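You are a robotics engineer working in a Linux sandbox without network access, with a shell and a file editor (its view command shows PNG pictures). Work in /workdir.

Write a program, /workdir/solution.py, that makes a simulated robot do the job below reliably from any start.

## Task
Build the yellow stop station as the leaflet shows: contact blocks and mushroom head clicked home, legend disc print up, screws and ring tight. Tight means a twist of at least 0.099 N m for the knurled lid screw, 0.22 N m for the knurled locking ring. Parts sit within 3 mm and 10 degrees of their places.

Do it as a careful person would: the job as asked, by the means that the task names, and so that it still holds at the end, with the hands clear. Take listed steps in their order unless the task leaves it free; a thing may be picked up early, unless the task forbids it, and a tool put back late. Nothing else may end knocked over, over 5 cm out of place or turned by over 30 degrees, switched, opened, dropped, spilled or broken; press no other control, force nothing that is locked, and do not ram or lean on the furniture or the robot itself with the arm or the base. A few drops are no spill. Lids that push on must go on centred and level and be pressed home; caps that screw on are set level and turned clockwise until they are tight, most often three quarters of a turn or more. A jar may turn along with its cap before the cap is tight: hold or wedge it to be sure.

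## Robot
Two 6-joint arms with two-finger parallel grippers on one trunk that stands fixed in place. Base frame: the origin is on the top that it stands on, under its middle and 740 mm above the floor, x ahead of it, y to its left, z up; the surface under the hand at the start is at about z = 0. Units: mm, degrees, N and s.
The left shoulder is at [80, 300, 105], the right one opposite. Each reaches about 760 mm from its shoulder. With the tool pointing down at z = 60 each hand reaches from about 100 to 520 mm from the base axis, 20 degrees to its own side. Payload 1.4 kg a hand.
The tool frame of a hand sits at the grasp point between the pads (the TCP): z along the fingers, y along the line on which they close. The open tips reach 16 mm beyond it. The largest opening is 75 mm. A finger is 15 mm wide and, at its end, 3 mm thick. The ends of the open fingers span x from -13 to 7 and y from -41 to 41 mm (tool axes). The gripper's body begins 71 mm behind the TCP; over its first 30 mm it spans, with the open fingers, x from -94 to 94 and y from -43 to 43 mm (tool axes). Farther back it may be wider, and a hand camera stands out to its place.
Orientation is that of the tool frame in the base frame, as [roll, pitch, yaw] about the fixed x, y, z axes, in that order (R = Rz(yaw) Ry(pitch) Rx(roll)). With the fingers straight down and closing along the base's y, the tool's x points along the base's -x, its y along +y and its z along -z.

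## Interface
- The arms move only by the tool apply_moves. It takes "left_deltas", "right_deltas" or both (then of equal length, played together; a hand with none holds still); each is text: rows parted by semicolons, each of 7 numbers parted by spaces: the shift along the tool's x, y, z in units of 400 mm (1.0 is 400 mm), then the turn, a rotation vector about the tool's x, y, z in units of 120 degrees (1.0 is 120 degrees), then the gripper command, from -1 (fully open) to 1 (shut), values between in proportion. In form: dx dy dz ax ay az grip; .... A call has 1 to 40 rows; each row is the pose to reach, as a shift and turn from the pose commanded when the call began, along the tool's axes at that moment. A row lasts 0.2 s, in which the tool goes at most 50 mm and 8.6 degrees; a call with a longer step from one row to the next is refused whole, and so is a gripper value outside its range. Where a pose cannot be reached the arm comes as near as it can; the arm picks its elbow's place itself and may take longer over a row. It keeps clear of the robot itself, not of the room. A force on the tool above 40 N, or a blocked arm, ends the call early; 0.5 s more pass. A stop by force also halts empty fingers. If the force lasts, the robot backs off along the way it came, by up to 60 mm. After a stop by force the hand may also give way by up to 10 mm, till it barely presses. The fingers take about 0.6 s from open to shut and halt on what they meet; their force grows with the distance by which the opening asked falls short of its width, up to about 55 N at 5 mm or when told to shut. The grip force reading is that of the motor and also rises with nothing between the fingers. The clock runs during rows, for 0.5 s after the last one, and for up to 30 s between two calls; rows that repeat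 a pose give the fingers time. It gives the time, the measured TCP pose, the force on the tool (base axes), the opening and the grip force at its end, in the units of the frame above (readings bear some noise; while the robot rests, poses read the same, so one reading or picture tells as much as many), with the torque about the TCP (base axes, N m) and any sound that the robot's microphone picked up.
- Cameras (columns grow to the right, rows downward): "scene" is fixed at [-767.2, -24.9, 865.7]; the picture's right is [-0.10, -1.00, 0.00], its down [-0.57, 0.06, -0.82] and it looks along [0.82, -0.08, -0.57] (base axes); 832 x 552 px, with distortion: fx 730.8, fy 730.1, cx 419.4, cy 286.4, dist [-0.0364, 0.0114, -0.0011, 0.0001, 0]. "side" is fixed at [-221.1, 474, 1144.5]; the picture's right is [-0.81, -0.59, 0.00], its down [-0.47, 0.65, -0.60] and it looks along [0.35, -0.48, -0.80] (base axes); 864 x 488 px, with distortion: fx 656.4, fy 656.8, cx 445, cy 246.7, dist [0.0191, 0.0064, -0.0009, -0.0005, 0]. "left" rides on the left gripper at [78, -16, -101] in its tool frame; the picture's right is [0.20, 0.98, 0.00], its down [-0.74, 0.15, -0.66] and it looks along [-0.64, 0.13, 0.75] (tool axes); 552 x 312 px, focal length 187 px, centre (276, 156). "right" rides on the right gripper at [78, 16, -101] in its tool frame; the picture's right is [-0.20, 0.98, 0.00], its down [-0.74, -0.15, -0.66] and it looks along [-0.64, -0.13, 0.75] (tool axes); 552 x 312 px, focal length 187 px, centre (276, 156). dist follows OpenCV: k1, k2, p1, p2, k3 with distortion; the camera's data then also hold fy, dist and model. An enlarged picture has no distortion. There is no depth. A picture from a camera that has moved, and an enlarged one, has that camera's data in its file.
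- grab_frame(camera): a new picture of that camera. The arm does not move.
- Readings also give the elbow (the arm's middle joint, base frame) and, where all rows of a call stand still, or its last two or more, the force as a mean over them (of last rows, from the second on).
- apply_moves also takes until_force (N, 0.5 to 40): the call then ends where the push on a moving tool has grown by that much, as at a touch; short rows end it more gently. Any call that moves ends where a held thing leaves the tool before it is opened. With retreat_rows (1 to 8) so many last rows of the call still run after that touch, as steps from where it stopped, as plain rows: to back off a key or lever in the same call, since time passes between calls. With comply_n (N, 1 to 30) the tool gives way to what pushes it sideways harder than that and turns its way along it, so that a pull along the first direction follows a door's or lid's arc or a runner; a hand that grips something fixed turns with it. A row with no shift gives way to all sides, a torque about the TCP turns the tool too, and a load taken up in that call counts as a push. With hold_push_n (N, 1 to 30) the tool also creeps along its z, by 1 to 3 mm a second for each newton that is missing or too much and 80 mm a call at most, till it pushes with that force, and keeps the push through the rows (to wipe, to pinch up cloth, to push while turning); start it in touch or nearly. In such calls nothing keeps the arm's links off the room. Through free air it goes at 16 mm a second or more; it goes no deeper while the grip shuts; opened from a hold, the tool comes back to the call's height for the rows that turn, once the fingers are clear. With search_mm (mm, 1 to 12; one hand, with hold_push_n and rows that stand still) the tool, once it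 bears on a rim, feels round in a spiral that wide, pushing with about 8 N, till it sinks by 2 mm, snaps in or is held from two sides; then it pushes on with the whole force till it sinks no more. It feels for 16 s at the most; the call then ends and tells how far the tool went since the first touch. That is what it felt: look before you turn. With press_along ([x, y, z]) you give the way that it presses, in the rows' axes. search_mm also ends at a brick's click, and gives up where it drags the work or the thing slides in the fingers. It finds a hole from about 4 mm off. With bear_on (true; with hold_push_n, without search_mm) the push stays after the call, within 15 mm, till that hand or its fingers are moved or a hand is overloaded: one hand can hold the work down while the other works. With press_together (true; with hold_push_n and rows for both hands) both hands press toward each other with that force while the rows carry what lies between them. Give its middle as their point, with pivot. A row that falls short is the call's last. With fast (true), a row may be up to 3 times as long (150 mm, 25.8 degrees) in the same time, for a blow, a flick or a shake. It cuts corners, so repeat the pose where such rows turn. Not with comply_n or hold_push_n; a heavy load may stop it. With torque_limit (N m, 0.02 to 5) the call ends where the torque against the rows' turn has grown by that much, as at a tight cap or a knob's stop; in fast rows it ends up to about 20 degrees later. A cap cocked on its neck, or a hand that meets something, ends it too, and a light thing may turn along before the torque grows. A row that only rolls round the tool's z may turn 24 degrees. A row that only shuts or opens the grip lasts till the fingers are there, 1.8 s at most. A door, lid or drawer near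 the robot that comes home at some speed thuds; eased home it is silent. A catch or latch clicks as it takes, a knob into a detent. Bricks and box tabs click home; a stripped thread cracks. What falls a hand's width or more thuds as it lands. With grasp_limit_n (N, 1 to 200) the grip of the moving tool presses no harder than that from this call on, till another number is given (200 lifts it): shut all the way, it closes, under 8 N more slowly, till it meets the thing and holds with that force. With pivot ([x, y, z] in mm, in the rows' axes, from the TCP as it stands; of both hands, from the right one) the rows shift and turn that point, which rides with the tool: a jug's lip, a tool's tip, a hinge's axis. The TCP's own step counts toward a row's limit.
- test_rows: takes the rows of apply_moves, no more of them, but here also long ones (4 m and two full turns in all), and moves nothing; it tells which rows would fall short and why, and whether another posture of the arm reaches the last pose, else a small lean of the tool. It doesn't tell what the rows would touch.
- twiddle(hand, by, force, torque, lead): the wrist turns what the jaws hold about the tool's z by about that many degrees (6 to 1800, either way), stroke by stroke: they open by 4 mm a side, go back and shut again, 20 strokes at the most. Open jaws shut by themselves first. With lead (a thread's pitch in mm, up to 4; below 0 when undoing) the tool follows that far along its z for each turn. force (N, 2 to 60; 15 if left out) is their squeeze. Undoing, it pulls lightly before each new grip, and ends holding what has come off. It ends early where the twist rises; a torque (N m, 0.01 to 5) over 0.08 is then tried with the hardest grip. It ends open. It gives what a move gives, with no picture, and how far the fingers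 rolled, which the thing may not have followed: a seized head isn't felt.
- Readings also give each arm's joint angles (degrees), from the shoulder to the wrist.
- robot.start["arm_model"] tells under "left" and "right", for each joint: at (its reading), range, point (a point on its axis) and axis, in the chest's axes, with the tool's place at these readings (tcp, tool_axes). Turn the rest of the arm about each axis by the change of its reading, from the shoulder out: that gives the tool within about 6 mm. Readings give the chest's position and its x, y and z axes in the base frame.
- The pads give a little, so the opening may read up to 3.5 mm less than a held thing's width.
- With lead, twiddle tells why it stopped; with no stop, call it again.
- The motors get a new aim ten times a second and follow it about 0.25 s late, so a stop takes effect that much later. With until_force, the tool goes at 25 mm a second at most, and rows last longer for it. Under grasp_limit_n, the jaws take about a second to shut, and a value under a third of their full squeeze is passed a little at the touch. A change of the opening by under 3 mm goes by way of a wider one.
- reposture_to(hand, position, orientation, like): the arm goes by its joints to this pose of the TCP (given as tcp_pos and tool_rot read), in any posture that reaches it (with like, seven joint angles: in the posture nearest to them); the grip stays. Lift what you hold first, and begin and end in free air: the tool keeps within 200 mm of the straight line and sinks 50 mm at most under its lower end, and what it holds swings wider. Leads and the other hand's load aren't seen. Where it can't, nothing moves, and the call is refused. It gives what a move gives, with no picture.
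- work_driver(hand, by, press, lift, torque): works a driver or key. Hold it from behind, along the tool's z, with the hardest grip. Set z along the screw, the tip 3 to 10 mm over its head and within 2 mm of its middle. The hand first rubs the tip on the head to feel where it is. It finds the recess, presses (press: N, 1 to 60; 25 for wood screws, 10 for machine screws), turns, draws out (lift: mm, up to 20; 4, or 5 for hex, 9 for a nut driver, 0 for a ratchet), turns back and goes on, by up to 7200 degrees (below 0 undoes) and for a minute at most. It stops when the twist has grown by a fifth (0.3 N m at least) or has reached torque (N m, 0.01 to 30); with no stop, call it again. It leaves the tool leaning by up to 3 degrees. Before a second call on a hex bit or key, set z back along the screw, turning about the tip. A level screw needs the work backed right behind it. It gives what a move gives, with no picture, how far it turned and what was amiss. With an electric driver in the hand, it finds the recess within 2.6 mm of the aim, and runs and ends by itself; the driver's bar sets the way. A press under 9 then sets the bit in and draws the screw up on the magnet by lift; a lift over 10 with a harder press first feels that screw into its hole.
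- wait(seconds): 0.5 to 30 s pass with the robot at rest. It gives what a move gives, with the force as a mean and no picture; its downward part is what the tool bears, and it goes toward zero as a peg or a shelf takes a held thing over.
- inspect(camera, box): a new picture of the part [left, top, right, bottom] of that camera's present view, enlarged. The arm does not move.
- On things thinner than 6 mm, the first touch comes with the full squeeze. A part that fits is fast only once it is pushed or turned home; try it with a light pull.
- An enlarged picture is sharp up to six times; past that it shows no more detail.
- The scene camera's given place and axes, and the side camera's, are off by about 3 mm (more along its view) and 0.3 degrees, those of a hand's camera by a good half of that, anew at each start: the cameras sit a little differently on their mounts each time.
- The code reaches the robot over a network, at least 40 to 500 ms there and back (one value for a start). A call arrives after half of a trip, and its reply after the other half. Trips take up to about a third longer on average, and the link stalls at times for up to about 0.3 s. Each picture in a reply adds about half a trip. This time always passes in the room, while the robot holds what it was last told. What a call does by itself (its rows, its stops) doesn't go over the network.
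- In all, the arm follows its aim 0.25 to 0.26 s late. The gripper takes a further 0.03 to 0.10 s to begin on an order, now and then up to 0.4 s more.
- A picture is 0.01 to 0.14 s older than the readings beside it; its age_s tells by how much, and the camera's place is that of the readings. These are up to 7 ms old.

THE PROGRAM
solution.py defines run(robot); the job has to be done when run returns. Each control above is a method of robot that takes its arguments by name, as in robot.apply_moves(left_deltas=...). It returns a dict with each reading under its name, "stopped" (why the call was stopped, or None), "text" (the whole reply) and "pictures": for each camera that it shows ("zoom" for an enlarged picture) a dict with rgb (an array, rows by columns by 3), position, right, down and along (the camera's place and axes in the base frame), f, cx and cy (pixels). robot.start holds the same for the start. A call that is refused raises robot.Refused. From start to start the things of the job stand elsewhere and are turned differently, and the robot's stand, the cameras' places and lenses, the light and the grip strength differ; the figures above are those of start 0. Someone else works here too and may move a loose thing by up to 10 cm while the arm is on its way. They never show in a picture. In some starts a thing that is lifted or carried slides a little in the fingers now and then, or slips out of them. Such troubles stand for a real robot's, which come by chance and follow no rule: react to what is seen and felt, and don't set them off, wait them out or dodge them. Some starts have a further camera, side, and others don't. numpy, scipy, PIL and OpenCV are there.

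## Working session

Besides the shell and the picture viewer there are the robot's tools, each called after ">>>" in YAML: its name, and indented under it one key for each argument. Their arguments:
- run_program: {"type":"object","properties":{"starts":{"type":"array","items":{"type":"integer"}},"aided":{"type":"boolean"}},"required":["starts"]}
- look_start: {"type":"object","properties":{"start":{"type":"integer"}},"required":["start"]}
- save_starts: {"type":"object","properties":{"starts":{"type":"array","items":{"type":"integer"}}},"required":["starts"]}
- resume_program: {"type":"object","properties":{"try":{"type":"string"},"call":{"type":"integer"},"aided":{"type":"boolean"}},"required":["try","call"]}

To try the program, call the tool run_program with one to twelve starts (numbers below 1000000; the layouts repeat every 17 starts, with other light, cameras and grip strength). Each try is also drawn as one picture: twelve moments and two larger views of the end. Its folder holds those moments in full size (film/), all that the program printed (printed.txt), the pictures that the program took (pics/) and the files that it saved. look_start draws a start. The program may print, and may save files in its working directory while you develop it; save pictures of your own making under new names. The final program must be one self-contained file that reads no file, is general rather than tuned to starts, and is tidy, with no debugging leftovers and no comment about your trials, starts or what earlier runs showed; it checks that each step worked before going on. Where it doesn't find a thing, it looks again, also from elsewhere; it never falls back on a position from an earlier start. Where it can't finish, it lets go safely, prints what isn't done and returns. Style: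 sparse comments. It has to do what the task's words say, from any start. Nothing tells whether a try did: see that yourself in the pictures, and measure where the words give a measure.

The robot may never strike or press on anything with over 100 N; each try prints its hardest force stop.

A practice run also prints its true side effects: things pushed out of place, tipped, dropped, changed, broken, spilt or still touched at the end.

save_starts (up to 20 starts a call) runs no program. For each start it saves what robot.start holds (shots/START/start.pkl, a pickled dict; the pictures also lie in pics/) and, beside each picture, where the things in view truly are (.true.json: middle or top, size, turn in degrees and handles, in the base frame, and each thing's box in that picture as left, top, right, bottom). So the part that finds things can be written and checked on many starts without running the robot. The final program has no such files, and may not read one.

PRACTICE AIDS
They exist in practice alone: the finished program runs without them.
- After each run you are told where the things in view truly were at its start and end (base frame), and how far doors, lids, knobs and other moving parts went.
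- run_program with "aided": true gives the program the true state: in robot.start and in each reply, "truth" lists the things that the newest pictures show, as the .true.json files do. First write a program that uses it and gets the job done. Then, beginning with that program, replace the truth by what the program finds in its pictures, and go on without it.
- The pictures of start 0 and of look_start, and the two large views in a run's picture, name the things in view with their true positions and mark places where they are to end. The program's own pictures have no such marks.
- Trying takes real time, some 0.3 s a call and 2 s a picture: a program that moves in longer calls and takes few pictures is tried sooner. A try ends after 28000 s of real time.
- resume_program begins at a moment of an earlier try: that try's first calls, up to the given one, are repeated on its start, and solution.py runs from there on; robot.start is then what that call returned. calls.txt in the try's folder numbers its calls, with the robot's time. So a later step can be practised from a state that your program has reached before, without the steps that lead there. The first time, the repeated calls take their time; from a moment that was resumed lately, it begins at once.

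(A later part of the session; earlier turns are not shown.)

```bash
cd /workdir; cat src/h_search.py src/i_survey.py
```

```text
# ---------------------------------------------------------------------------------------------- finding things

LEAFLET_PRINT = [(153, 0, 235), (-48, 0, 143), (-149, 0, 138), (56, 0, 111), (-100, 0, 61), (102, 0, 48)]  # yellow
HUES = dict(red="red", green="green", yellow="yellow", brass="yellow", lemon="yellow")
CELL = 3.0
CELLS = np.stack(np.meshgrid(np.arange(-120, 780, CELL), np.arange(-750, 750, CELL)), -1)


def table_tone(view, eye):
    """The features of the table, which is the bluest large surface."""
    f = view.sample_at(move(inv(eye), np.insert(CELLS[50:-50:3, 40:-60:3], 2, 0, -1)), view.features, np.nan)
    f = f[~np.isnan(f[..., 0])]
    f = f[f[:, 0] > np.percentile(f[:, 0], 30)]
    warmth = f[:, 1] + f[:, 2]
    return np.median(f[warmth < np.percentile(warmth, 15) + 0.1], 0)


def colour_classes(view, tone):
    light, a, b = np.moveaxis(view.features - tone, -1, 0)
    plain, grey = (abs(a - 0.1) < 0.35) & (abs(b - 0.15) < 0.45), 1.9 * a + 2.7 * b
    light = light - np.percentile(np.r_[light[plain & (grey < 0.3) & (light > -0.7)], 0], 60)
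    grey, dim = np.clip(grey / 0.5 - 0.3, 0, 1), np.clip(-light / 0.5 - 0.3, 0, 1)
    maps = dict(red=(a > 0.7) & (a > 0.95 * b), yellow=(b > 0.65) & (a < 0.95 * b) & (a > -0.3), green=a < -0.45,
                dark=plain * np.clip(-light / 0.4 - 1.4, 0, 1), drab=plain * np.maximum(dim, 0.7 * grey),
                grey=plain * grey * (light > -0.6), table=plain * (grey < 0.7) * (dim < 0.7))
    return {name: image.astype(np.float32) for name, image in maps.items()}


def overview(camera):
    view = camera.shoot()
    camera.tone = table_tone(view, camera.eye)
    return view, colour_classes(view, camera.tone)


def leaflet_pose(cameras):
    """Searches the pose in which the leaflet's print and its lower edge match what the cameras show."""
    spots = move(LEAFLET_BOARD, LEAFLET_PRINT)
    sheet = move(LEAFLET_BOARD, [(x, 0, z) for x in (-200, -20, 200) for z in (12, 90, 190)])
    front = np.array([(x, -112, 0) for x in (-205, -100, 0, 100, 205)])
    sights = [(*overview(camera), inv(camera.eye)) for camera in cameras]

    def match(x, y, yaw, blur):
        poses, scores = shift(x, y) @ turn("z", yaw), []
        for view, maps, seen in sights:
            maps = cv2.GaussianBlur(np.dstack([maps["yellow"], maps["table"]]), (0, 0), blur)
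            on, beside, ahead = (view.sample_at(move(seen @ poses, p), maps, 0) for p in (spots, sheet, front))
            scores.append(np.sqrt(on[..., 0]).mean(1) - beside.sum(2).mean(1) / 2 + ahead[..., 1].mean(1) / 3)
        return np.array(scores)

    guesses = np.array([(r * np.cos(a), r * np.sin(a), np.degrees(a) - 90 + turned) for r in range(360, 800, 20)
                        for a in np.arange(-0.9, 0.9, 20 / r) for turned in range(-70, 71, 7)])
    for step, blur in ((8, 7), (3, 4), (1, 2.5)):
        best = guesses[(np.maximum(match(*guesses.T, blur), 0)**2).sum(0).argmax()]
        guesses = best + np.array(list(itertools.product(range(-3, 4), repeat=3))) * [step, step, step / 3]
    log("  leaflet", best, match(*best[:, None], 2.5).ravel())  #dbg
    return shift(*best[:2]) @ turn("z", best[2]) if match(*best[:, None], 2.5).max() > 0.72 else None


def holder_pose(cameras, disc):
    """The pose of the holder under the disc in which its top covers least of what looks like table."""
    poses = shift(*disc.pose[:2, 3]) @ turn("z", np.arange(0, 360, 2)) @ inv(PEG)
    top, score = [(x, y, 18) for x in range(-75, 10, 6) for y in (-16, -8, 0, 8, 16)], 0
    for camera in cameras:
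        view, maps = overview(camera)
        score += view.sample_at(move(inv(camera.eye) @ poses, top), maps["drab"] - maps["table"], 0).mean(1)
    return poses[score.argmax()]


def worth_a_look(world, points):
    """Which points of the table the hands can reach and nothing fixed stands on."""
    x, y, _ = np.moveaxis(points, -1, 0)
    fine = (np.hypot(x - 60, abs(y) - 300) < 720) & (np.hypot(x, y) > 62) & (x > -60)
    fine &= (abs(x - 55) > 42) | (abs(abs(y) - 300) > 105)
    if not world.station.lost:
        fine &= norm(points - world.station.middle, axis=-1) < 560
    if not world.leaflet.lost:
        along, behind, _ = np.moveaxis(move(inv(world.leaflet.pose), points), -1, 0)
        fine &= behind < np.where(abs(along) < 210, -85, 80)
    return fine


def hidden(camera, spot):
    """Whether the robot itself stands in the way to a spot."""
    eye = camera.eye[:3, 3]
    balls = [(move(MAST[2].pose, np.outer(range(-300, 260, 30), [0, 0, 1])), np.full(19, 28))]
    for arm in camera.world.arms:
        centres, radii = arm_balls(arm, arm.joints[None], arm.gap)
        balls.append((centres[0, :4], radii[:4]) if arm is camera else (centres[0], radii))
    centres, radii = (np.concatenate(column) for column in zip(*balls))
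    share = np.clip((centres - eye) @ (spot - eye) / norm(spot - eye)**2, 0, 1)
    return (norm(eye + np.outer(share, spot - eye) - centres, axis=1) < 0.8 * radii).any()


def likely_spots(camera, view, maps, kind, fallen):
    """Places with a patch of the kind's colour and size that no known thing accounts for, the likeliest first."""
    world, (colour, material, height, radius) = camera.world, kind.sign
    points = np.insert(CELLS, 2, height, -1)
    patch, table = (view.sample_at(move(inv(camera.eye), points), maps[name], 0) for name in (colour, "table"))
    inner, outer = (cv2.GaussianBlur(patch, (0, 0), k * radius / CELL) for k in (0.6, 1.5))
    floor = 0.6 * (norm(points - world.station.middle, axis=2) < 120) if fallen and not world.station.lost else 0
    score = (inner - outer) * np.clip(cv2.GaussianBlur(table, (0, 0), 2 * radius / CELL) * 4 - 0.8, floor, 1)
    size = int(2 * radius / CELL) | 1
    peaks = (score > (0.04 if kind is RING else 0.12)) & (score == cv2.dilate(score, np.ones((size, size))))
    spots = points[peaks][np.argsort(-score[peaks])]
    vague = [thing for thing in world.known() if thing.kind.sign and camera.doubt(thing) > 2.5]
    for spot in spots[worth_a_look(world, spots)]:
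        ground = camera.behind(spot, *vague)[1]
        apart = HUES.get(ground) != HUES.get(material) or ground == "steel"
        if (ground == "table" or fallen and apart and ground != "finger") and not hidden(camera, spot):
            yield spot


def silhouette(kind, pixels, size, band):
    """A template that weighs the patch of the kind's colour against a band round it."""
    image = np.zeros(size, np.uint8)
    for solid, corners in zip(kind.model.solids, np.split(pixels, kind.model.firsts)):
        if solid.weight > 0:
            hull = cv2.convexHull(np.int32(corners * 8))
            cv2.fillConvexPoly(image, hull, 1 + (solid.material == kind.sign.material), shift=3)
    patch = np.float32(image == 2)
    rim = cv2.dilate(patch, np.ones((2 * band + 1,) * 2)) * (image == 0)
    return patch / (patch.sum() + 1) - rim / (rim.sum() + 1)


def hunches(camera, view, maps, kind, spot, rests):
    """Poses near a spot in which the kind's silhouette covers its colour well, each with its score and rest."""
    (colour, _, _, radius), eye, seen = kind.sign, camera.eye, inv(camera.eye)
    scale = view.focal / move(seen, [spot])[0, 2]
    shrink = min(1.0, (0.7 if radius > 20 else 1.4) / scale)
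    reach, half = (int(scale * shrink * mm) for mm in (20 + 0.5 * radius, 1.5 * (kind.model.size + 5)))
    centre = view.project(move(seen, [spot]))[0]
    image = cv2.warpAffine(cv2.GaussianBlur(maps[colour], (0, 0), 0.4 / shrink),
                           np.c_[shrink * np.eye(2), half + reach - shrink * centre], (2 * (half + reach),) * 2)

    def aimed(pose, pixel):
        middle, way = move(pose, [kind.model.middle])[0], eye[:3, :3] @ view.rays([pixel])[0]
        return shift(*eye[:3, 3] + way * (middle[2] - eye[2, 3]) / way[2] - middle) @ pose

    for rest in rests:
        found = []
        for pose in kind.yaws(rest, 15) @ rest:
            pixels = (view.project(move(seen @ aimed(pose, centre), kind.model.points)) - centre) * shrink + half
            template = silhouette(kind, np.clip(pixels, -999, 999), (2 * half, 2 * half), max(2, int(4 * scale * shrink)))
            _, score, _, corner = cv2.minMaxLoc(cv2.matchTemplate(image, template, cv2.TM_CCORR))
            found.append((score, aimed(pose, centre + (np.array(corner) - reach) / shrink), rest))
        scores = np.array([score for score, _, _ in found])
        peaks = (scores >= np.roll(scores, 1)) & (scores >= np.roll(scores, -1)) & (scores > 0.2)
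        yield from (found[k] for k in np.flatnonzero(peaks))


def identify(camera, view, maps, kind, spot, others, fallen=False):
    """How a kind of thing near a spot explains the view best: a merit up to 1, its pose, and its rest if it has one."""
    def judge(score, pose, rest, doubt, handicap):
        guess, doubt = inv(camera.eye) @ pose, doubt + camera.belief.predict(camera.terms(pose))
        fit = Fit(view, kind.model, guess, doubt, others, guess)
        fit = fit if rest is not None else Fit(view, kind.model, fit.pose, doubt, others, fit.pose)
        debug_hunch(view, kind, score, fit, camera.eye)  #dbg
        cover = min(score / (0.8 if kind.sign.material in HUES else 0.5), 1)
        seen = fit.support > 0.55 and fit.length > 2.2 * kind.model.size
        return seen * ((2 * fit.support + cover) / 3 - handicap), camera.eye @ fit.pose, rest

    def best(rests, count):
        return sorted(hunches(camera, view, maps, kind, spot, rests), key=lambda hunch: -hunch[0])[:count]

    verdicts = [(0, None, None)]
    for number, rest in enumerate(kind.rests[:None if fallen else 1]):
        verdicts += [judge(score, pose, rest, spread(pose, 3, 1.5, 0.5, 8), 0.02 * (number > 0))
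                     for score, pose, _ in best([rest], 4)]
    if fallen and max(merit for merit, _, _ in verdicts) < 0.88:
        floor = max(camera.behind(spot, *(t for t in camera.world.things if t.kind is kind))[0][2], 0)
        verdicts += [judge(score, pose, None, spread(pose, 4, 8, 12, 12), 0.1)
                     for score, pose, _ in best(kind.tumbles(floor if floor < 100 else 0), 12)]
    return max(verdicts, key=lambda verdict: verdict[0])


def levelled(kind, pose, rest):
    """The nearest pose in which a kind of thing lies in that rest."""
    pose = max(pose @ kind.turns, key=lambda M: M[2, :3] @ rest[2, :3]) @ inv(rest)
    return shift(*pose[:2, 3]) @ turn("z", np.degrees(np.arctan2(pose[1, 0], pose[0, 0]))) @ rest


def nearest_like(kind, pose, reference):
    return max(pose @ kind.turns, key=lambda M: np.trace(inv(M) @ reference))


def recognise(camera, kind, spot):
    """Takes a close picture of a spot. If a thing of that kind is there, it is measured and returned."""
    world, view = camera.world, camera.shoot_at([spot], 25 + kind.model.size)
    things = [t for t in world.things if t.kind is kind and not t.hand]
    near = [t for t in things if not t.lost and norm((t.middle - spot)[:2]) < 3 * camera.doubt(t) + 25]
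    lost = sorted((t for t in things if t.lost), key=lambda t: not t.fallen)
    maps, others = colour_classes(view, camera.tone), camera.around(*near)
    merit, pose, rest = identify(camera, view, maps, kind, spot, others, any(t.fallen for t in near or lost))
    debug_recognise(camera, view, kind, spot, others, pose, merit, rest)  #dbg
    rivals = [other for other in (HEAD, RED_BLOCK) if other is not kind and kind.sign.colour == "red"]
    if merit < 0.7 or any(identify(camera, view, maps, other, spot, others)[0] > merit for other in rivals):
        return None
    middle = move(pose, [kind.model.middle])[0]
    near = [t for t in near if norm((t.middle - middle)[:2]) < 3 * camera.doubt(t) + 20]
    thing = min(near, key=lambda t: norm(t.middle - middle), default=lost[0] if lost else None)
    if thing is None or Space(world, world.arms[0], [thing]).distance(middle[None], np.zeros(1))[0] < 0:
        return None
    guess = pose if rest is None else levelled(kind, pose, rest)
    if not thing.lost:
        guess = nearest_like(kind, guess, thing.pose)
        error = untwist(inv(guess) @ thing.pose)
        alike = norm(error[3:]) < 25 and (rest is None) == thing.askew and abs(guess[2, 3] - thing.pose[2, 3]) < 15
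        if alike and camera.measure(view, thing, nearest_like(kind, pose, guess)):
            return thing
        thing.lose()
    guess = guess if thing.last is None else nearest_like(kind, guess, thing.last)
    thing.put(guess, spread(guess, 40, *((20, 15) if rest is None else (0.2, 0.1)), 20), askew=rest is None)
    if camera.measure(view, thing, nearest_like(kind, pose, guess)):
        return thing
    thing.anchor = None
    return None


def scan(camera, misses=None):
    """Forgets the things that the camera shows to be gone, and looks for those that are missing.
    misses gathers where a kind was sought in vain, so that further scans get on to other spots."""
    world, (view, maps), misses = camera.world, overview(camera), [] if misses is None else misses
    for thing in world.known():
        if thing.kind.sign and thing.kind is not RING and not thing.hand:
            points = thing.middle + (3 * camera.doubt(thing) + 6) * (np.indices((7, 7, 7)).reshape(3, 1, -1).T / 3 - 1)
            if view.sample_at(move(inv(camera.eye), points), maps["table"], 0).min() > 0.9:
                log("  GONE", thing.kind.name, thing.middle, camera.name)  #dbg
                thing.lose()
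    for kind in dict.fromkeys(thing.kind for thing in world.things if thing.kind.sign):
        things, tries = [t for t in world.things if t.kind is kind and not t.hand], 3
        spots = likely_spots(camera, view, maps, kind, any(t.lost and t.fallen for t in things))
        while tries and any(t.lost or camera.doubt(t) > 2.5 for t in things):
            spot = next(spots, None)
            if spot is None:
                break
            eyes = [eye for other, place, eye in misses if other is kind and norm(place - spot) < 15]
            if len(eyes) < 3 and all(norm(eye - camera.eye[:3, 3]) > 40 for eye in eyes):
                if recognise(camera, kind, spot) is None:
                    misses.append((kind, spot, camera.eye[:3, 3]))
                    tries -= 1
# ---------------------------------------------------------------------------------------------- looking round

PARTS = [BASE, LID, DISC, HEAD, RED_BLOCK, RED_BLOCK, GREEN_BLOCK, SCREW, SCREW, GROMMET, GROMMET, RING]
LOOKOUTS = np.array([(0, -15, 100, 85, 90, 0), (0, 8, 78, 80, 90, 0), (0, 25, 55, 75, 90, 0), (0, -5, 98, 87, 90, 100),
                     (0, -5, 98, 87, 90, -100)], float)
SWING = np.eye(6)[0]


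class World:
    def __init__(self, robot):
        self.robot, self.belief = robot, Belief()
        self.arms = [Arm(self, side) for side in ("right", "left")]
        self.fixed = [Camera(self, name) for name in ("scene", "side") if name in robot.start["pictures"]]
        self.things = [Thing(self.belief, kind) for kind in PARTS + [HOLDER, LEAFLET]]
        self.station, self.holder, self.leaflet = self.things[0], self.things[-2], self.things[-1]
        self.ground = [SHOULDER[arm.name][:2] for arm in self.arms] + [np.zeros(2)]
        self.visited = [arm_balls(arm, arm.joints[None], arm.gap) for arm in self.arms]
        self.filled, self.setbacks, self.rng = [], 0, np.random.default_rng(0)

    def whims(self, shape):
        """Random costs that grow while a step keeps failing, so that it is tried in other ways."""
        return 1.5 * min(self.setbacks, 4) * self.rng.random(shape)

    def known(self):
        return [thing for thing in self.things if not thing.lost]

    def other(self, arm):
        return self.arms[arm is self.arms[0]]

    @property
    def nearest_arm(self):
        return min(self.arms, key=lambda arm: norm(self.station.middle - SHOULDER[arm.name]))


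def find_leaflet(world, cameras):
    """Places the leaflet, and a wall behind it that keeps the arms from going further than where they began."""
    pose = leaflet_pose(cameras)
    if pose is not None:
        back = max([85] + [(move(inv(pose), balls[0])[:, 1] + radii).max() + 3 for balls, radii in world.visited])
        world.leaflet.put(pose, np.eye(6))
        world.leaflet.bodies = LEAFLET.bodies + [slab(-900, 900, back, 500, 0, 900)]
    return pose is not None


def park(arm):
    """Tucks an arm in, then swings it as far aside as there is known to be room."""
    swings = np.arange(30, -31, -6) * np.sign(SHOULDER[arm.name][1])
    goals = TUCKED + np.outer(np.r_[arm.joints[0], swings], SWING)
    room = Space(arm.world, arm).clearance(goals, arm.gap)
    aside = goals[1 + room[1:].argmax()]
    if abs(arm.joints - aside).max() > 7:
        if room[0] > 10 and abs(arm.joints - goals[0]).max() > 7:
            arm.travel(goals[0])
        if not arm.world.leaflet.lost:
            arm.travel(aside)


def sight(arm, q, points):
    """How well the hand camera would show each point from each posture, from 0 to 1."""
    tools = np.array([arm.pose_at(joints) for joints in q])
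    X = move(inv(tools @ arm.bracket), points)
    u, v = np.moveaxis(arm.whole.project(X) / arm.whole.size * 2 - 1, -1, 0)
    return (abs(u) < 0.85) * (v > -0.85) * (v < np.where(abs(u) < 0.5, -0.15, 0.5)) * np.exp(-norm(X, axis=2) / 350)


def lookouts(world, points, count):
    """Moves the hands to one posture after another that shows most of the points not seen yet, and yields them."""
    wanted, shapes = np.ones(len(points)), [TUCKED] if world.leaflet.lost else LOOKOUTS
    postures = np.array([q + swing * SWING for q in shapes for swing in range(-90, 91, 15)])
    for _ in range(count):
        gains = np.array([sight(arm, postures, points) * (1 if arm.met else 0.4) for arm in world.arms])
        for arm, gain in zip(world.arms, gains):
            gain[Space(world, arm).clearance(postures, 75, arm.cargo) < 18] = 0
            gain[(postures[:, 0] * np.sign(SHOULDER[arm.name][1]) > 0) & world.leaflet.lost] = 0
        side, k = np.unravel_index((gains @ wanted).argmax(), gains.shape[:2])
        if not gains[side, k].any():
            return
        wanted *= 1 - np.minimum(2.2 * gains[side, k], 0.9)
        world.arms[side].travel(postures[k], 75)
        yield world.arms[side]


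def search(world, things):
    """Looks from one place after another, first where they were last, until the things are found."""
    def stations():
        yield from world.fixed
        for thing in things:
            if thing.lost and thing.last is not None:
                yield from lookouts(world, np.indices((5, 5, 1)).reshape(3, -1).T * 45.0 - [90, 90, 0]
                                    + [*thing.last[:2, 3], 10], 2)
        points = np.insert(CELLS[::12, ::12].reshape(-1, 2), 2, 10, 1)
        for k, arm in enumerate(lookouts(world, points[worth_a_look(world, points)], 10)):
            yield from [arm] + (world.fixed if k % 3 == 0 else [])

    cameras, misses = stations(), []
    while any(thing.lost for thing in things):
        camera = next(cameras, None)
        if camera is None:
            for thing in things:
                thing.fallen |= thing.lost and bool(thing.kind.grasps)
            return False
        scan(camera, misses)
    return True


def vantages(arm, point, stands):
    """Moves the hand to look down on a point from some sides and heights, as far as it can, and yields it each time."""
    out = point - SHOULDER[arm.name]
    for yaw, height in stands:
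        poses = np.array([shift(*point) @ shift(z=height) @ turn("z", np.degrees(np.arctan2(out[1], out[0])))
                          @ turn("y", 180 - lean) @ turn("z", -yaw) @ shift(z=-back)
                          for back in (0, 60) for lean in (15, 30, 45, 60)])
        q = arm.joints_for(poses)
        q = q[((q > LOWEST + 2) & (q < HIGHEST - 2)).all(1)]
        q = q[Space(arm.world, arm).clearance(q, arm.gap, arm.cargo) > 15]
        if len(q):
            arm.travel(q[0])
            yield arm


def meet(world, arm):
    """Learns an arm's errors by looking at its fingers, and at the station from several sides."""
    station = world.station
    park(world.other(arm))
    for gap in (75, 40):
        arm.open(gap)
        arm.find_fingers()
    above = station.pose[:3, 3] + [0, 0, station.model.points[:, 2].max() / 2]
    for _ in vantages(arm, above, ((0, 130), (60, 100), (-60, 100), (0, 80))):
        arm.met |= arm.measure(arm.view_of(station, border=25 + 2 * arm.doubt(station)), station)
        scan(arm)
        if station.lost:
            break
    if not arm.met:
        raise Trouble(f"the {arm.name} hand doesn't see the base")


def find_holder(world):
    """Places the holder under the disc that lies on its peg."""
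    holder, disc = world.holder, next((t for t in world.known() if t.kind is DISC and not t.hand), None)
    if disc is None or abs(disc.pose[2, 3] - DISC.rests[0][2, 3]) > 5 or disc.fallen:
        return
    if holder.lost or norm((holder.pose @ PEG - disc.pose)[:2, 3]) > 10:
        holder.anchor = None
        cameras = world.fixed + list(lookouts(world, [disc.middle], 1))
        pose = holder_pose(cameras, disc)
        holder.put(pose, spread(pose, 2, 0.2, 0.1, 3))
        poses, views = pose @ PEG @ turn("z", np.arange(-18, 19, 4)) @ inv(PEG), [c.view_of(holder, border=30) for c in cameras]
        support, pose = max((camera.best_of(view, holder, poses, spread(pose, 3, 2, 0.5, 2))
                             for camera, view in zip(cameras, views)), key=lambda fit: fit[0])
        if support > HOLDER.least:
            holder.put(levelled(HOLDER, pose, np.eye(4)), spread(pose, 2, 0.2, 0.1, 3))


def survey(world):
    """Finds what stands on the table. Parts that stay missing are sought again when their turn comes."""
    find_leaflet(world, world.fixed)
    for camera in world.fixed:
        scan(camera)
    for arm in world.arms:
        park(arm)
    if not search(world, [world.station]):
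        raise Trouble("the base is not to be seen")
    meet(world, world.nearest_arm)
    ahead = [(x, y, 150) for x in (450, 550, 650) for y in range(-100, 200, 50)]
    if world.leaflet.lost and not any(find_leaflet(world, world.fixed + [hand]) for hand in lookouts(world, ahead, 5)):
        raise Trouble("the leaflet is not to be seen")
    search(world, [thing for thing in world.things if thing.kind.sign])
    find_holder(world)
    world.ground += [thing.pose[:2, 3] for thing in world.known()]
```

```bash
cd /workdir; cat src/j_handling.py src/k_job.py src/z_debug.py
```

```text
# ---------------------------------------------------------------------------------------------- handling parts

PADS = shift(z=TIP - 3)


def confirm(arm, *things, border=8.0):
    """Measures things anew from where the hand is. One that isn't where it should be is given up for lost."""
    view = arm.view_of(*things, border=border)
    for thing in things:
        if arm.measure(view, thing) or thing.hand and find_in_hand(arm):
            continue
        if thing.hand:
            arm.chances = 0
        else:
            thing.lose()
        raise Trouble(f"the {thing.kind.name} is not where it should be")


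def find_in_hand(arm, *hunches):
    """Looks for the held part wherever it may have slid or swung to between the pads."""
    thing, view = arm.load, arm.view_of(arm.load, border=25)
    slips = [PADS @ shift(x, 0, z) @ turn("y", angle) @ inv(PADS)
             for x, z in ((0, 0), (6, 0), (-6, 0), (0, 6), (0, -6)) for angle in range(-45, 46, 15)]
    poses = [arm.pose @ local for local in hunches] + [arm.pose @ slip @ thing.local for slip in slips]
    support, pose = arm.best_of(view, thing, poses, thing.leeway + 0.01 * np.eye(6))
    if support > thing.kind.least:
        thing.put(inv(arm.pose) @ pose, thing.leeway / 9, arm)
    return support > thing.kind.least and arm.measure(view, thing)


def withdraw(arm, rise=12.0):
    """Lifts the hand till what it holds is clear, then draws it back along its fingers, as far as the arm reaches."""
    space, best = Space(arm.world, arm), (-np.inf, ())
    for more, stages in itertools.product((0, 12, 24, 36), (slice(2, 4), slice(2, 3), slice(1, 2))):
        poses = approach(arm.pose, rise + more)[stages]
        q = arm.joints_for(poses)
        if ((q > LOWEST - 2) & (q < HIGHEST + 2)).all():
            room = space.clearance(np.linspace(q[0], q[-1], 4), arm.gap, arm.cargo).min()
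            best = max(best, (min(room, 4) + stages.stop - more / 30, poses), key=lambda way: way[0])
    if len(best[1]):
        arm.glide(*best[1])


def take(arm, thing, tool):
    """Notes that the shut fingers have drawn the part between them."""
    seen = untwist(inv(arm.pose @ PADS) @ thing.pose @ tool @ PADS)
    A = adjoint(tool @ PADS)
    thing.put(PADS @ twist(seen * [1, 0, 1, 0, 1, 0]) @ inv(tool @ PADS),
              A @ np.diag(np.square([0.7, 0.3, 0.7, 0.7, 2, 1.0])) @ A.T, arm)
    arm.load = thing


def let_go(arm, wider):
    thing, pose, arm.load = arm.load, arm.load.pose, None
    thing.put(pose, spread(pose, 1, 1, 1, 2))
    arm.open(arm.gap + wider)


def pick(world, arm, thing, grasp, makeshift):
    def goal(stage=0):
        return approach(skewed(thing.pose @ grasp.pose, *makeshift))[stage]

    park(world.other(arm))
    arm.travel(goal(3), opening(grasp, makeshift[0]))
    planned = goal()
    if recognise(arm, thing.kind, thing.middle) is not thing and not thing.lost:
        confirm(arm, thing, border=20)
    if thing.lost or norm(untwist(inv(planned) @ goal()) * [1, 1, 1, 0.6, 0.6, 0.6]) > 9:
        raise Trouble(f"the {thing.kind.name} has been moved")
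    arm.glide(goal(2))
    for _ in range(3):
        arm.settle(goal(2), 8)
        confirm(arm, thing)
        if norm((arm.pose - goal(2))[:2, 3]) < 1.5:
            break
    arm.sink(goal())
    for _ in range(3):
        log("  at grasp", (arm.pose - goal())[:3, 3])  #dbg
        if norm((arm.pose - goal())[:3, 3] * [0.5, 0.5, 1]) < 1.3:
            break
        arm.settle(goal(), 6)
    arm.shut()
    log("  shut", arm.gap, grasp.width, arm.reply[arm.name + "_grasp_force"])  #dbg
    where, as_it_lay = arm.pose, inv(arm.pose) @ thing.pose
    if -2.4 < arm.gap - grasp.width < 1.5:
        take(arm, thing, grasp.pose)
        withdraw(arm)
        if arm.measure(arm.view_of(thing), thing) or find_in_hand(arm, as_it_lay):
            return
        arm.glide(shift(z=12) @ where)
        arm.sink(where)
        arm.load = None
    thing.lose(fallen=True)
    arm.open(opening(grasp, makeshift[0]))
    raise Trouble(f"the {thing.kind.name} was not grasped")


def set_down(world, arm, pose):
    def goal(stage=0):
        return approach(pose @ inv(thing.local))[stage]

    thing, kind = arm.load, arm.load.kind
    arm.travel(goal(3))
    if not arm.measure(arm.view_of(thing), thing):
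        find_in_hand(arm)
    arm.glide(goal(2))
    arm.sink(shift(z=-0.5) @ goal())
    let_go(arm, 10)
    withdraw(arm)
    rests = [nearest_like(kind, levelled(kind, thing.pose, rest), thing.pose) for rest in kind.rests]
    rest = min(rests, key=lambda rest: norm(untwist(inv(rest) @ thing.pose)))
    thing.fallen |= norm(untwist(inv(rest) @ thing.pose) / [3, 3, 3, 10, 10, 10]) > 1
    thing.put(rest, spread(rest, 2, 0.2, 0.1, 3))
    if recognise(arm, kind, thing.middle) is not thing and not thing.lost:
        thing.fallen = True
        confirm(arm, thing, border=20)


def fetch(world, kind, places):
    """Gets a part into a hand so that it can go into one of the places, by way of the table if need be."""
    for _ in range(8):
        if not search(world, [world.station]):
            raise Trouble("the base is not to be seen")
        arm = next((arm for arm in world.arms if arm.load), None)
        if arm is None:
            things = [thing for thing in world.things if thing.kind is kind]
            for camera in world.fixed:
                scan(camera)
            search(world, things + [world.station])
            things = [thing for thing in things if not thing.lost]
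            if not things or world.station.lost:
                raise Missing(f"the {kind.name} or the base is not to be seen")
            find_holder(world)
            thing = min(things, key=lambda thing: norm(thing.middle - world.station.middle))
            arm, grasp, makeshift, direct = choose_grasp(world, thing, places)
            if not arm.met:
                meet(world, arm)
                continue
            arm.chances = 3 * direct
            pick(world, arm, thing, grasp, makeshift)
        place, like = choose_place(world, arm, places) if arm.chances > 0 else (None, None)
        if place:
            return arm, place, like
        set_down(world, arm, choose_stopover(world, arm, places))
    raise Trouble(f"the {kind.name} can't be grasped as it has to be")


def recover(world):
    """Gets the hands clear after a step that went wrong."""
    for arm in world.arms:
        with contextlib.suppress(Trouble):
            if arm.grip == 1 and not arm.load:
                arm.open(arm.gap + 8)
            if arm.pose[2, 3] < 70 or Space(world, arm).clearance(arm.joints[None], arm.gap)[0] < 10:
                withdraw(arm, 20)
            if arm.met:
                scan(arm)


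def insist(world, step, *arguments, tries=9):
    """Does a step, and again if it goes wrong."""
    for world.setbacks in itertools.count():
        try:
            return step(world, *arguments)
        except Trouble as trouble:
            tries -= 3 if isinstance(trouble, Missing) else 1
            print(f"{trouble}; {'trying again' if tries > 0 else 'giving up'}")
            log("TROUBLE", trouble, "t=%.0f" % max(arm.reply["clock"] for arm in world.arms))  #dbg
            recover(world)
            if tries <= 0:
                raise
# ---------------------------------------------------------------------------------------------- the job

SLOTS = [Place(shift(x, 0, 13.9), 0, 6.1, 50, 12, 14) for x in (-17, 0, 17)]
NOTCHES = [Place(shift(x, 0, 23.4), 11.5, 18.6, 37, 12, 0) for x in (-35.6, 35.6)]
LID_PLACE = Place(shift(z=43), 0, 5, 22, 12, 15)
HOLES = [Place(shift(s * 28, s * 27, 77), 14, 33.6, 42, 35, 0) for s in (1, -1)]
DISC_PLACE = Place(shift(z=77), 7.5, 14.3, 33, 12, 0)
RING_PLACE = Place(shift(z=79), 9.5, 12.3, 31, 5, 0)
HEAD_PLACE = Place(shift(z=92.7), 0, 9.8, 18, 12, 20)
STEPS = [(RED_BLOCK, SLOTS[::2]), (GREEN_BLOCK, SLOTS[1:2]), (RED_BLOCK, SLOTS[::2]), (GROMMET, NOTCHES),
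         (GROMMET, NOTCHES), (LID, [LID_PLACE]), (SCREW, HOLES), (SCREW, HOLES), (DISC, [DISC_PLACE]),
         (RING, [RING_PLACE]), (HEAD, [HEAD_PLACE])]

# Width and height of the pinch, how high the part stands on the start of its thread, the turn from there to its
# seat, and the twist in N m to leave it with.
Thread = collections.namedtuple("Thread", "width height start angle twist")
THREADS = {SCREW: Thread(15.4, 4, 3, 1450, 0.19), RING: Thread(31.3, 3, 9.5, 2160, 0.3)}
ROLL_FRICTION = SLACK[5] * STIFFNESS[5]


def offset(world, thing, place):
    """How a part stands to its place: the shift of its lowest point and its turn."""
    seat, foot = world.station.pose @ place.pose, shift(z=thing.model.points[:, 2].min())
    return untwist(inv(seat @ foot) @ nearest_like(thing.kind, thing.pose, seat) @ foot)


def align(world, arm, place, goal, aim):
    """Brings the held part in line with its place, or beside it by aim, just above where it enters."""
    thing = arm.load
    for count in range(8):
        arm.settle(goal(place.entry + 4, aim))
        thing.loosen(np.diag(np.square([0.05, 0.05, 0.05, 0.1, 0.1, 0.1])))
        confirm(arm, world.station, thing)
        miss = offset(world, thing, place)
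        log("  miss", miss)  #dbg
        if norm(miss[:2] - aim) < 0.7 + 0.2 * count and abs(miss[3:5 if thing.kind.round else 6]).max() < 1.3:
            return
    raise Trouble(f"the {thing.kind.name} doesn't come in line with its place")


def lower(world, arm, place, goal, aim, effort):
    """Lets the held part down into its place and presses it home if it needs that. Tells whether it got there."""
    thing = arm.load
    for height in [place.entry - 6] * (place.entry > place.release + 12) + [place.release]:
        arm.sink(goal(height + 1 - 2 * effort, aim))
        if place.force:
            arm.press(thing.pose[:3, 3], effort * place.force)
        confirm(arm, world.station, thing)
        miss = offset(world, thing, place)
        log("  lowered", height, miss, arm.clicked)  #dbg
        if miss[2] > min(height + 3, (height + place.entry) / 2) or norm(miss[:2]) > 3:
            return False
    return True


def clicked_home(arm, place):
    """Whether a part that has been pressed down was heard to click, if need be under more force, or resists a pull."""
    for effort in (1.5, 2):
        if not arm.clicked:
            arm.press(arm.load.pose[:3, 3], effort * place.force)
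    before = arm.pose[2, 3]
    if not arm.clicked:
        arm.press(arm.load.pose[:3, 3], -6)
    return arm.pose[2, 3] < before + 3


def insert(world, arm, place, like):
    """Takes the held part down into its place. Where it sticks, it is lifted and aimed anew."""
    def goal(height, aside=(0, 0)):
        return world.station.pose @ shift(*aside, height) @ place.pose @ like @ inv(thing.local)

    def rise(height):
        arm.glide(shift(z=goal(height)[2, 3] - arm.pose[2, 3]) @ arm.pose)

    thing, aim, arm.clicked = arm.load, np.zeros(2), False
    arm.travel(goal(place.clear + 3))
    confirm(arm, world.station, thing, border=15)
    arm.settle(goal(place.clear + 3), 6)
    confirm(arm, world.station, thing)
    arm.glide(goal(place.clear), goal(place.entry + 5), speed=0.2)
    try:
        for effort in (1, 1, 1.5, 1.5, 2):
            align(world, arm, place, goal, aim)
            if lower(world, arm, place, goal, aim, effort):
                if not place.force or thing.kind is LID or clicked_home(arm, place):
                    return
            aim = np.clip(aim - 0.4 * offset(world, thing, place)[:2], -1, 1)
            rise(place.entry + 5)
        raise Trouble(f"the {thing.kind.name} doesn't go in")
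    except Trouble:
        if arm.load:
            rise(place.clear)
        raise


def height_of(world, arm, thing, place):
    """How high a loose part stands above its place; inf if it isn't seen in line with it."""
    seat = nearest_like(thing.kind, world.station.pose @ place.pose, thing.pose)
    thing.put(seat, thing.leeway)
    view = arm.view_of(world.station, thing, border=12)
    arm.measure(view, world.station)
    seat, heights = nearest_like(thing.kind, world.station.pose @ place.pose, seat), np.arange(0, place.entry + 2, 2.5)
    support, pose = arm.best_of(view, thing, shift(z=heights) @ seat,
                                np.diag(np.square([0.5, 0.5, 1.2, 1.5, 1.5, 1])), 0.05 * (heights > 4))
    thing.put(pose, spread(pose, 1, 1, 1, 2))
    log("  height", thing.kind.name, "%.2f" % support, offset(world, thing, place))  #dbg
    return offset(world, thing, place)[2] if support > thing.kind.least - 0.1 else np.inf


def stands_below(world, arm, thing, place, limit):
    """Whether a loose part is in its place below a height, as seen from where the hand is or else from elsewhere."""
    views = itertools.chain([arm], vantages(arm, (world.station.pose @ place.pose)[:3, 3], ((0, 70), (50, 70), (-50, 70))))
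    return any(height_of(world, arm, thing, place) < limit for _ in views)


def put_in(world, kind, places):
    """Fetches a part and leaves it in one of the places, a threaded one on the start of its thread."""
    arm, place, like = fetch(world, kind, places)
    thing = arm.load
    arm.chances -= 1
    insert(world, arm, place, like)
    let_go(arm, 7)
    released = arm.pose
    withdraw(arm, 20)
    if kind is GROMMET and 2.5 < height_of(world, arm, thing, place) < place.entry - 2:
        arm.open(8)
        arm.glide(shift(z=14) @ released)
        arm.sink(shift(z=-4) @ released)
        withdraw(arm, 20)
    limit = 4 + (THREADS[kind].start if kind in THREADS else 0)
    if not place.force and kind is not RING and not stands_below(world, arm, thing, place, limit):
        thing.lose(fallen=True)
        raise Trouble(f"the {kind.name} has not dropped into its place")
    return thing, place


def widest_stroke(world, arm, thing, place, thread):
    """Pinches about a part's axis, 3 degrees apart, that make a wide clockwise turn with as little lean as there is
    room for, and at which of them the hand can come and go."""
    space, gap, strokes = Space(world, arm, [thing]), thread.width + 9, []
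    for lean in range(0, 31, 6):
        tools = np.array([place.pose @ pinch(thread.height, azimuth, lean) for azimuth in range(180, -180, -3)])
        free, entry = (space.strain(np.stack([shift(z=up) @ world.station.pose @ tools for up in ups]), gap)
                       for ups in ((-1, 5), (0, 10, 20)))
        order = np.roll(np.arange(len(free)), -free.argmax())
        runs = [list(run) for ok, run in itertools.groupby(order, lambda k: free[k] < 4) if ok]
        strokes += [(len(run) - 1.5 * lean, tools[run], entry[run].argmin()) for run in runs
                    if len(run) > 20 and entry[run].min() < 5]
    if not strokes:
        raise Trouble(f"there is no room to turn the {thing.kind.name}")
    log("  strokes", [(round(leaning(s[1] @ inv(turn("z", 0)))[0]), len(s[1]), s[0]) for s in strokes])  #dbg
    return max(strokes, key=lambda stroke: stroke[0])[1:]


def wring(arm, path, twist):
    """Turns on in small steps, with the hardest grip and bearing down, and tells whether the twist was reached."""
    lead, felt = arm.lead(arm.pose[:3, 3], 8), []
    arm.shut()
    arm.send(path[0] + np.outer([0.3, 0.7, 1], lead))
    for joints in path[1:]:
        arm.send([joints + lead])
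        felt.append(arm.reply[arm.name + "_ft_torque"][2] - ROLL_FRICTION)
        if len(felt) > 3 and min(np.mean(felt[-4:]), felt[-1]) > twist or len(felt) > 9 and max(felt) < 0.4 * twist:
            break
    log("  wring", np.array(felt), "z %.1f" % arm.pose[2, 3])  #dbg
    arm.send(np.linspace(arm.commanded, arm.joints, 3)[1:])
    return np.mean(felt[-4:]) > twist


def screw_down(world, thing, place):
    """Runs a part down its thread stroke by stroke and tightens it."""
    def joints(poses, up=0.0):
        return arm.joints_for(shift(z=up) @ world.station.pose @ poses)

    def swing(start, end):
        """Takes the open fingers from one pinch of the stroke to another."""
        arm.open(gap)
        if start != end:
            arm.send(arm.rows_along(joints(tools[np.linspace(start, end, abs(end - start) + 1, dtype=int)], 1), 3.4), fast=True)

    def reached():
        return abs(joints(tools)[:, 5] - arm.joints[5]).argmin()

    thread, limit, turned = THREADS[thing.kind], 0.1, 0
    if not search(world, [world.station]):
        raise Trouble("the base is not to be seen")
    arm = world.nearest_arm
    park(world.other(arm))
    (tools, entry), gap = widest_stroke(world, arm, thing, place, thread), thread.width + 9
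    arm.open(gap)
    arm.travel(joints(tools[entry], 20))
    confirm(arm, world.station, border=15)
    arm.settle(shift(z=20) @ world.station.pose @ tools[entry], 6)
    arm.sink(world.station.pose @ tools[entry], 20)
    swing(entry, 0)
    for _ in range(20 + thread.angle // len(tools)):
        arm.shut(28)
        if abs(arm.gap - thread.width) > 4:
            raise Trouble(f"the {thing.kind.name} is not between the fingers")
        free = arm.send(arm.rows_along(joints(tools, -1), 3.4), fast=True, torque_limit=limit)
        turned += 3 * reached()
        log("  stroke", turned, free, arm.gap, arm.reply[arm.name + "_ft_torque"], "t=%.0f" % arm.reply["clock"])  #dbg
        swing(reached(), 0)
        world.station.loosen(spread(world.station.pose, 0.3, 0, 0, 0.5))
        arm.measure(arm.view_of(world.station), world.station)
        if free and turned < 1.2 * thread.angle:
            continue
        arm.settle(world.station.pose @ tools[0], 6)
        tight = wring(arm, joints(np.array([blend(a, b, share) for a, b in zip(tools[:20], tools[1:]) for share in (0, 0.5)])), thread.twist)
        swing(reached(), entry if tight else 0)
        if tight:
            arm.glide(shift(z=20) @ arm.pose)
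            height_of(world, arm, thing, place)  #dbg
            return
        if turned > 1.7 * thread.angle:
            break
        limit += 0.02
        arm.settle(world.station.pose @ tools[0], 6)
    raise Trouble(f"the {thing.kind.name} doesn't get tight")


def join(world, thing, place):
    """Makes a part that is in its place a part of the station."""
    station, solids, sign = world.station, world.station.model.solids, world.station.kind.sign
    if thing.kind is LID:
        solids, sign = [solids[0], box(-37, 37, -36, 36, 10, 43, "black", weight=0)], LID.sign._replace(height=68)
        station.loosen(spread(station.pose, 0.5, 1, 0.5, 0.5))
    station.kind = Kind(BASE.name, solids + [solid.moved(place.pose) for solid in thing.model.solids],
                        station.bodies + carried(thing.bodies, place.pose), sign, 2, least=BASE.least)
    station.model, station.bodies = station.kind.model, station.kind.bodies
    station.loosen(spread(station.pose, 0.3, 0, 0, 0.3))
    world.things.remove(thing)
    world.filled.append(place)


def vacant(world, places):
    """The places that are still free. The slots are filled from the near end, as the fingers are broad on the far side."""
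    places = [place for place in places if not any(place is filled for filled in world.filled)]
    places.sort(key=lambda place: norm((world.station.pose @ place.pose)[:3, 3] - SHOULDER[world.nearest_arm.name]))
    return places if world.filled else places[:1]


def assemble(world):
    for kind, places in STEPS[len(world.filled):]:
        thing, place = insist(world, put_in, kind, vacant(world, places))
        if kind in THREADS:
            insist(world, screw_down, thing, place, tries=3)
        join(world, thing, place)
        checkpoint(world, "DONE " + kind.name)  #dbg


def stand_clear(world):
    """Sets down whatever a hand still holds and takes both hands away."""
    for arm in world.arms:
        with contextlib.suppress(Trouble):
            if arm.load:
                set_down(world, arm, choose_stopover(world, arm, STEPS[len(world.filled)][1]))
        with contextlib.suppress(Trouble):
            park(arm)


def run(robot):
    robot = Counting(robot)  #dbg
    world = debug_world(robot)  #dbg
    if world is None:  #dbg
      world = World(robot)  #dbg
      debug_setup(world)  #dbg
    try:
        if not any(arm.met for arm in world.arms):  #dbg
          insist(world, survey, tries=3)  #dbg
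          debug_survey(world)  #dbg
        assemble(world)
    except Trouble as trouble:
        missing = ", ".join(kind.name for kind, _ in STEPS[len(world.filled):])
        print(f"Not done, as {trouble}: {missing}")
    stand_clear(world)
    log("END", len(world.filled), "t=%.0f" % max(arm.reply["clock"] for arm in world.arms), "cpu %.0f" % time.process_time(), "rss %.0f" % (__import__("resource").getrusage(0).ru_maxrss / 1e3))  #dbg
import pickle, time, os
from PIL import Image
np.set_printoptions(precision=2, suppress=True, linewidth=220)
DBG = dict(n=0, log=None, save=True)
def log(*a):
    if DBG['log'] is None: DBG['log'] = open('log.txt', 'w', buffering=1)
    print(*a, file=DBG['log'])
def overlay(view, fit):
    im = (255 * (view.rgb / 255.)**0.7).astype(np.uint8); o = fit.outline
    if len(o.points):
        ok = (o.strength * np.exp(-0.5 * (o.misses(fit.pose) / 1.5)**4)).max(1) if hasattr(o, 'found') else np.zeros(len(o.points))
        for (x, y), s in zip(np.round(o.pixels(fit.pose)).astype(int), ok):
            if 0 <= y < im.shape[0] and 0 <= x < im.shape[1]: im[y, x] = (0, 255, 0) if s > 0.4 else (255, 0, 255)
    return im
def debug_fit(cam, view, thing, fit, good, loose=False):
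    DBG['n'] += 1; name = thing.kind.name if thing else 'fingers'
    log('  fit%03d' % DBG['n'], cam.name, name + ('(held)' if thing and thing.hand else ''), ('ok' if good else 'BAD')+' LOOSE'*int(loose), 's=%.2f z=%.1f len=%d' % (fit.support, fit.surprise, fit.length), untwist(inv(fit.guess) @ fit.pose))
    if DBG['save']:
        os.makedirs('fits', exist_ok=True); im = overlay(view, fit)
        cv2.putText(im, '%d %s %.2f' % (DBG['n'], name, fit.support), (3, 14), 0, 0.5, (255, 0, 0), 1)
        Image.fromarray(im).save('fits/%03d.jpg' % DBG['n'], quality=92, subsampling=0)
def debug_send(arm, played):
    if played and sounds(arm.reply): log('  SOUND', arm.name, arm.reply['clock'], sounds(arm.reply))
    if not played: log('  STOP', arm.name, arm.reply['clock'], arm.reply['stopped'], [l for l in arm.reply['text'].split('\n') if 'reach' in l], arm.reply[arm.name + '_contact_force'])
def sounds(r):
    return [l for l in r['text'].split('\n') if not l.startswith(('left', 'right', 'clock', 'chest'))]
import sys, types
class Counting:
    def __init__(s, robot): s.r = robot; s.n = 0; s.start = robot.start; s.Refused = robot.Refused
    def __getattr__(s, k):
        f = getattr(s.r, k)
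        def g(**a):
            s.n += 1; s.last = f(**a); return s.last
        return g
class _P(pickle.Pickler):
    def persistent_id(s, o):
        if isinstance(o, Counting): return ('robot',)
        if isinstance(o, (Kind, Place, type, types.FunctionType)):
            for k, v in globals().items():
                if v is o and (k.isupper() or getattr(v, '__module__', 0) == Kind.__module__): return ('g', k)
                if isinstance(v, list) and k.isupper():
                    for i, u in enumerate(v):
                        if u is o: return ('l', k, i)
def checkpoint(w, name, *extra):
    n = w.robot.n
    with open('ck_%d.pkl' % n, 'wb') as f: _P(f).dump((w, n, extra))
    log('CHECKPOINT', n, name, 't=%.0f' % max(a.reply['clock'] for a in w.arms))
def restore(robot):
    class U(pickle.Unpickler):
        def persistent_load(s, p): return robot if p[0] == 'robot' else globals()[p[1]] if p[0] == 'g' else globals()[p[1]][p[2]]
    w, robot.n, extra = U(open(open('/workdir/dev/resume.txt').read().strip(), 'rb')).load()
    if not hasattr(w, 'rng'):
        w.setbacks, w.rng = 0, np.random.default_rng(0)
        for t in w.things: t.fallen = t.askew = False
    return (w,) + extra
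def debug_hunch(view, kind, score, fit, eye):
    P = eye @ fit.pose
    if DBG.get('hunch'): log('      hunch', kind.name, P[:3, 3], 'up %.1f yaw %.0f' % (P[2, 2], np.degrees(np.arctan2(P[1, 1], P[0, 1])) - 90), 'tpl %.2f sup %.2f' % (score, fit.support))
def debug_recognise(cam, view, kind, spot, others, pose, merit, rest):
    log('    rec', cam.name, kind.name, spot, 'merit %.2f' % merit, *([] if pose is None else [pose[:3, 3], 'up', pose[2, :3], 'ASKEW' * (rest is None)]))
    if DBG.get('rec'):
        os.makedirs('rec', exist_ok=True); DBG['r'] = DBG.get('r', 0) + 1
        pic = dict(rgb=view.rgb, f=view.focal, cx=view.centre[0] + .5, cy=view.centre[1] + .5)
        pickle.dump((cam.name, pic, cam.eye, cam.tone, kind.name, spot, [([(s.points, s.material, s.weight, s.crease) for s in m.solids], p) for m, p in others[-2:]], merit), open('rec/%03d.pkl' % DBG['r'], 'wb'))
def start_number(): return int(os.getcwd().split('start')[-1])
def debug_world(robot):
    if robot.start.get('clock', 0) > 0 or 'pictures' not in robot.start or 'scene' not in robot.start['pictures']: return restore(robot)[0]
def debug_setup(w):
    if os.path.exists('/workdir/dev/noside') and start_number() % 2 == 0: w.fixed = w.fixed[:1]
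    log('START', start_number(), 'layout', start_number() % 17, [c.name for c in w.fixed])
def debug_survey(w):
    exec(open('/workdir/dev/stub.py').read(), globals()); compare(w); checkpoint(w, 'survey')
```

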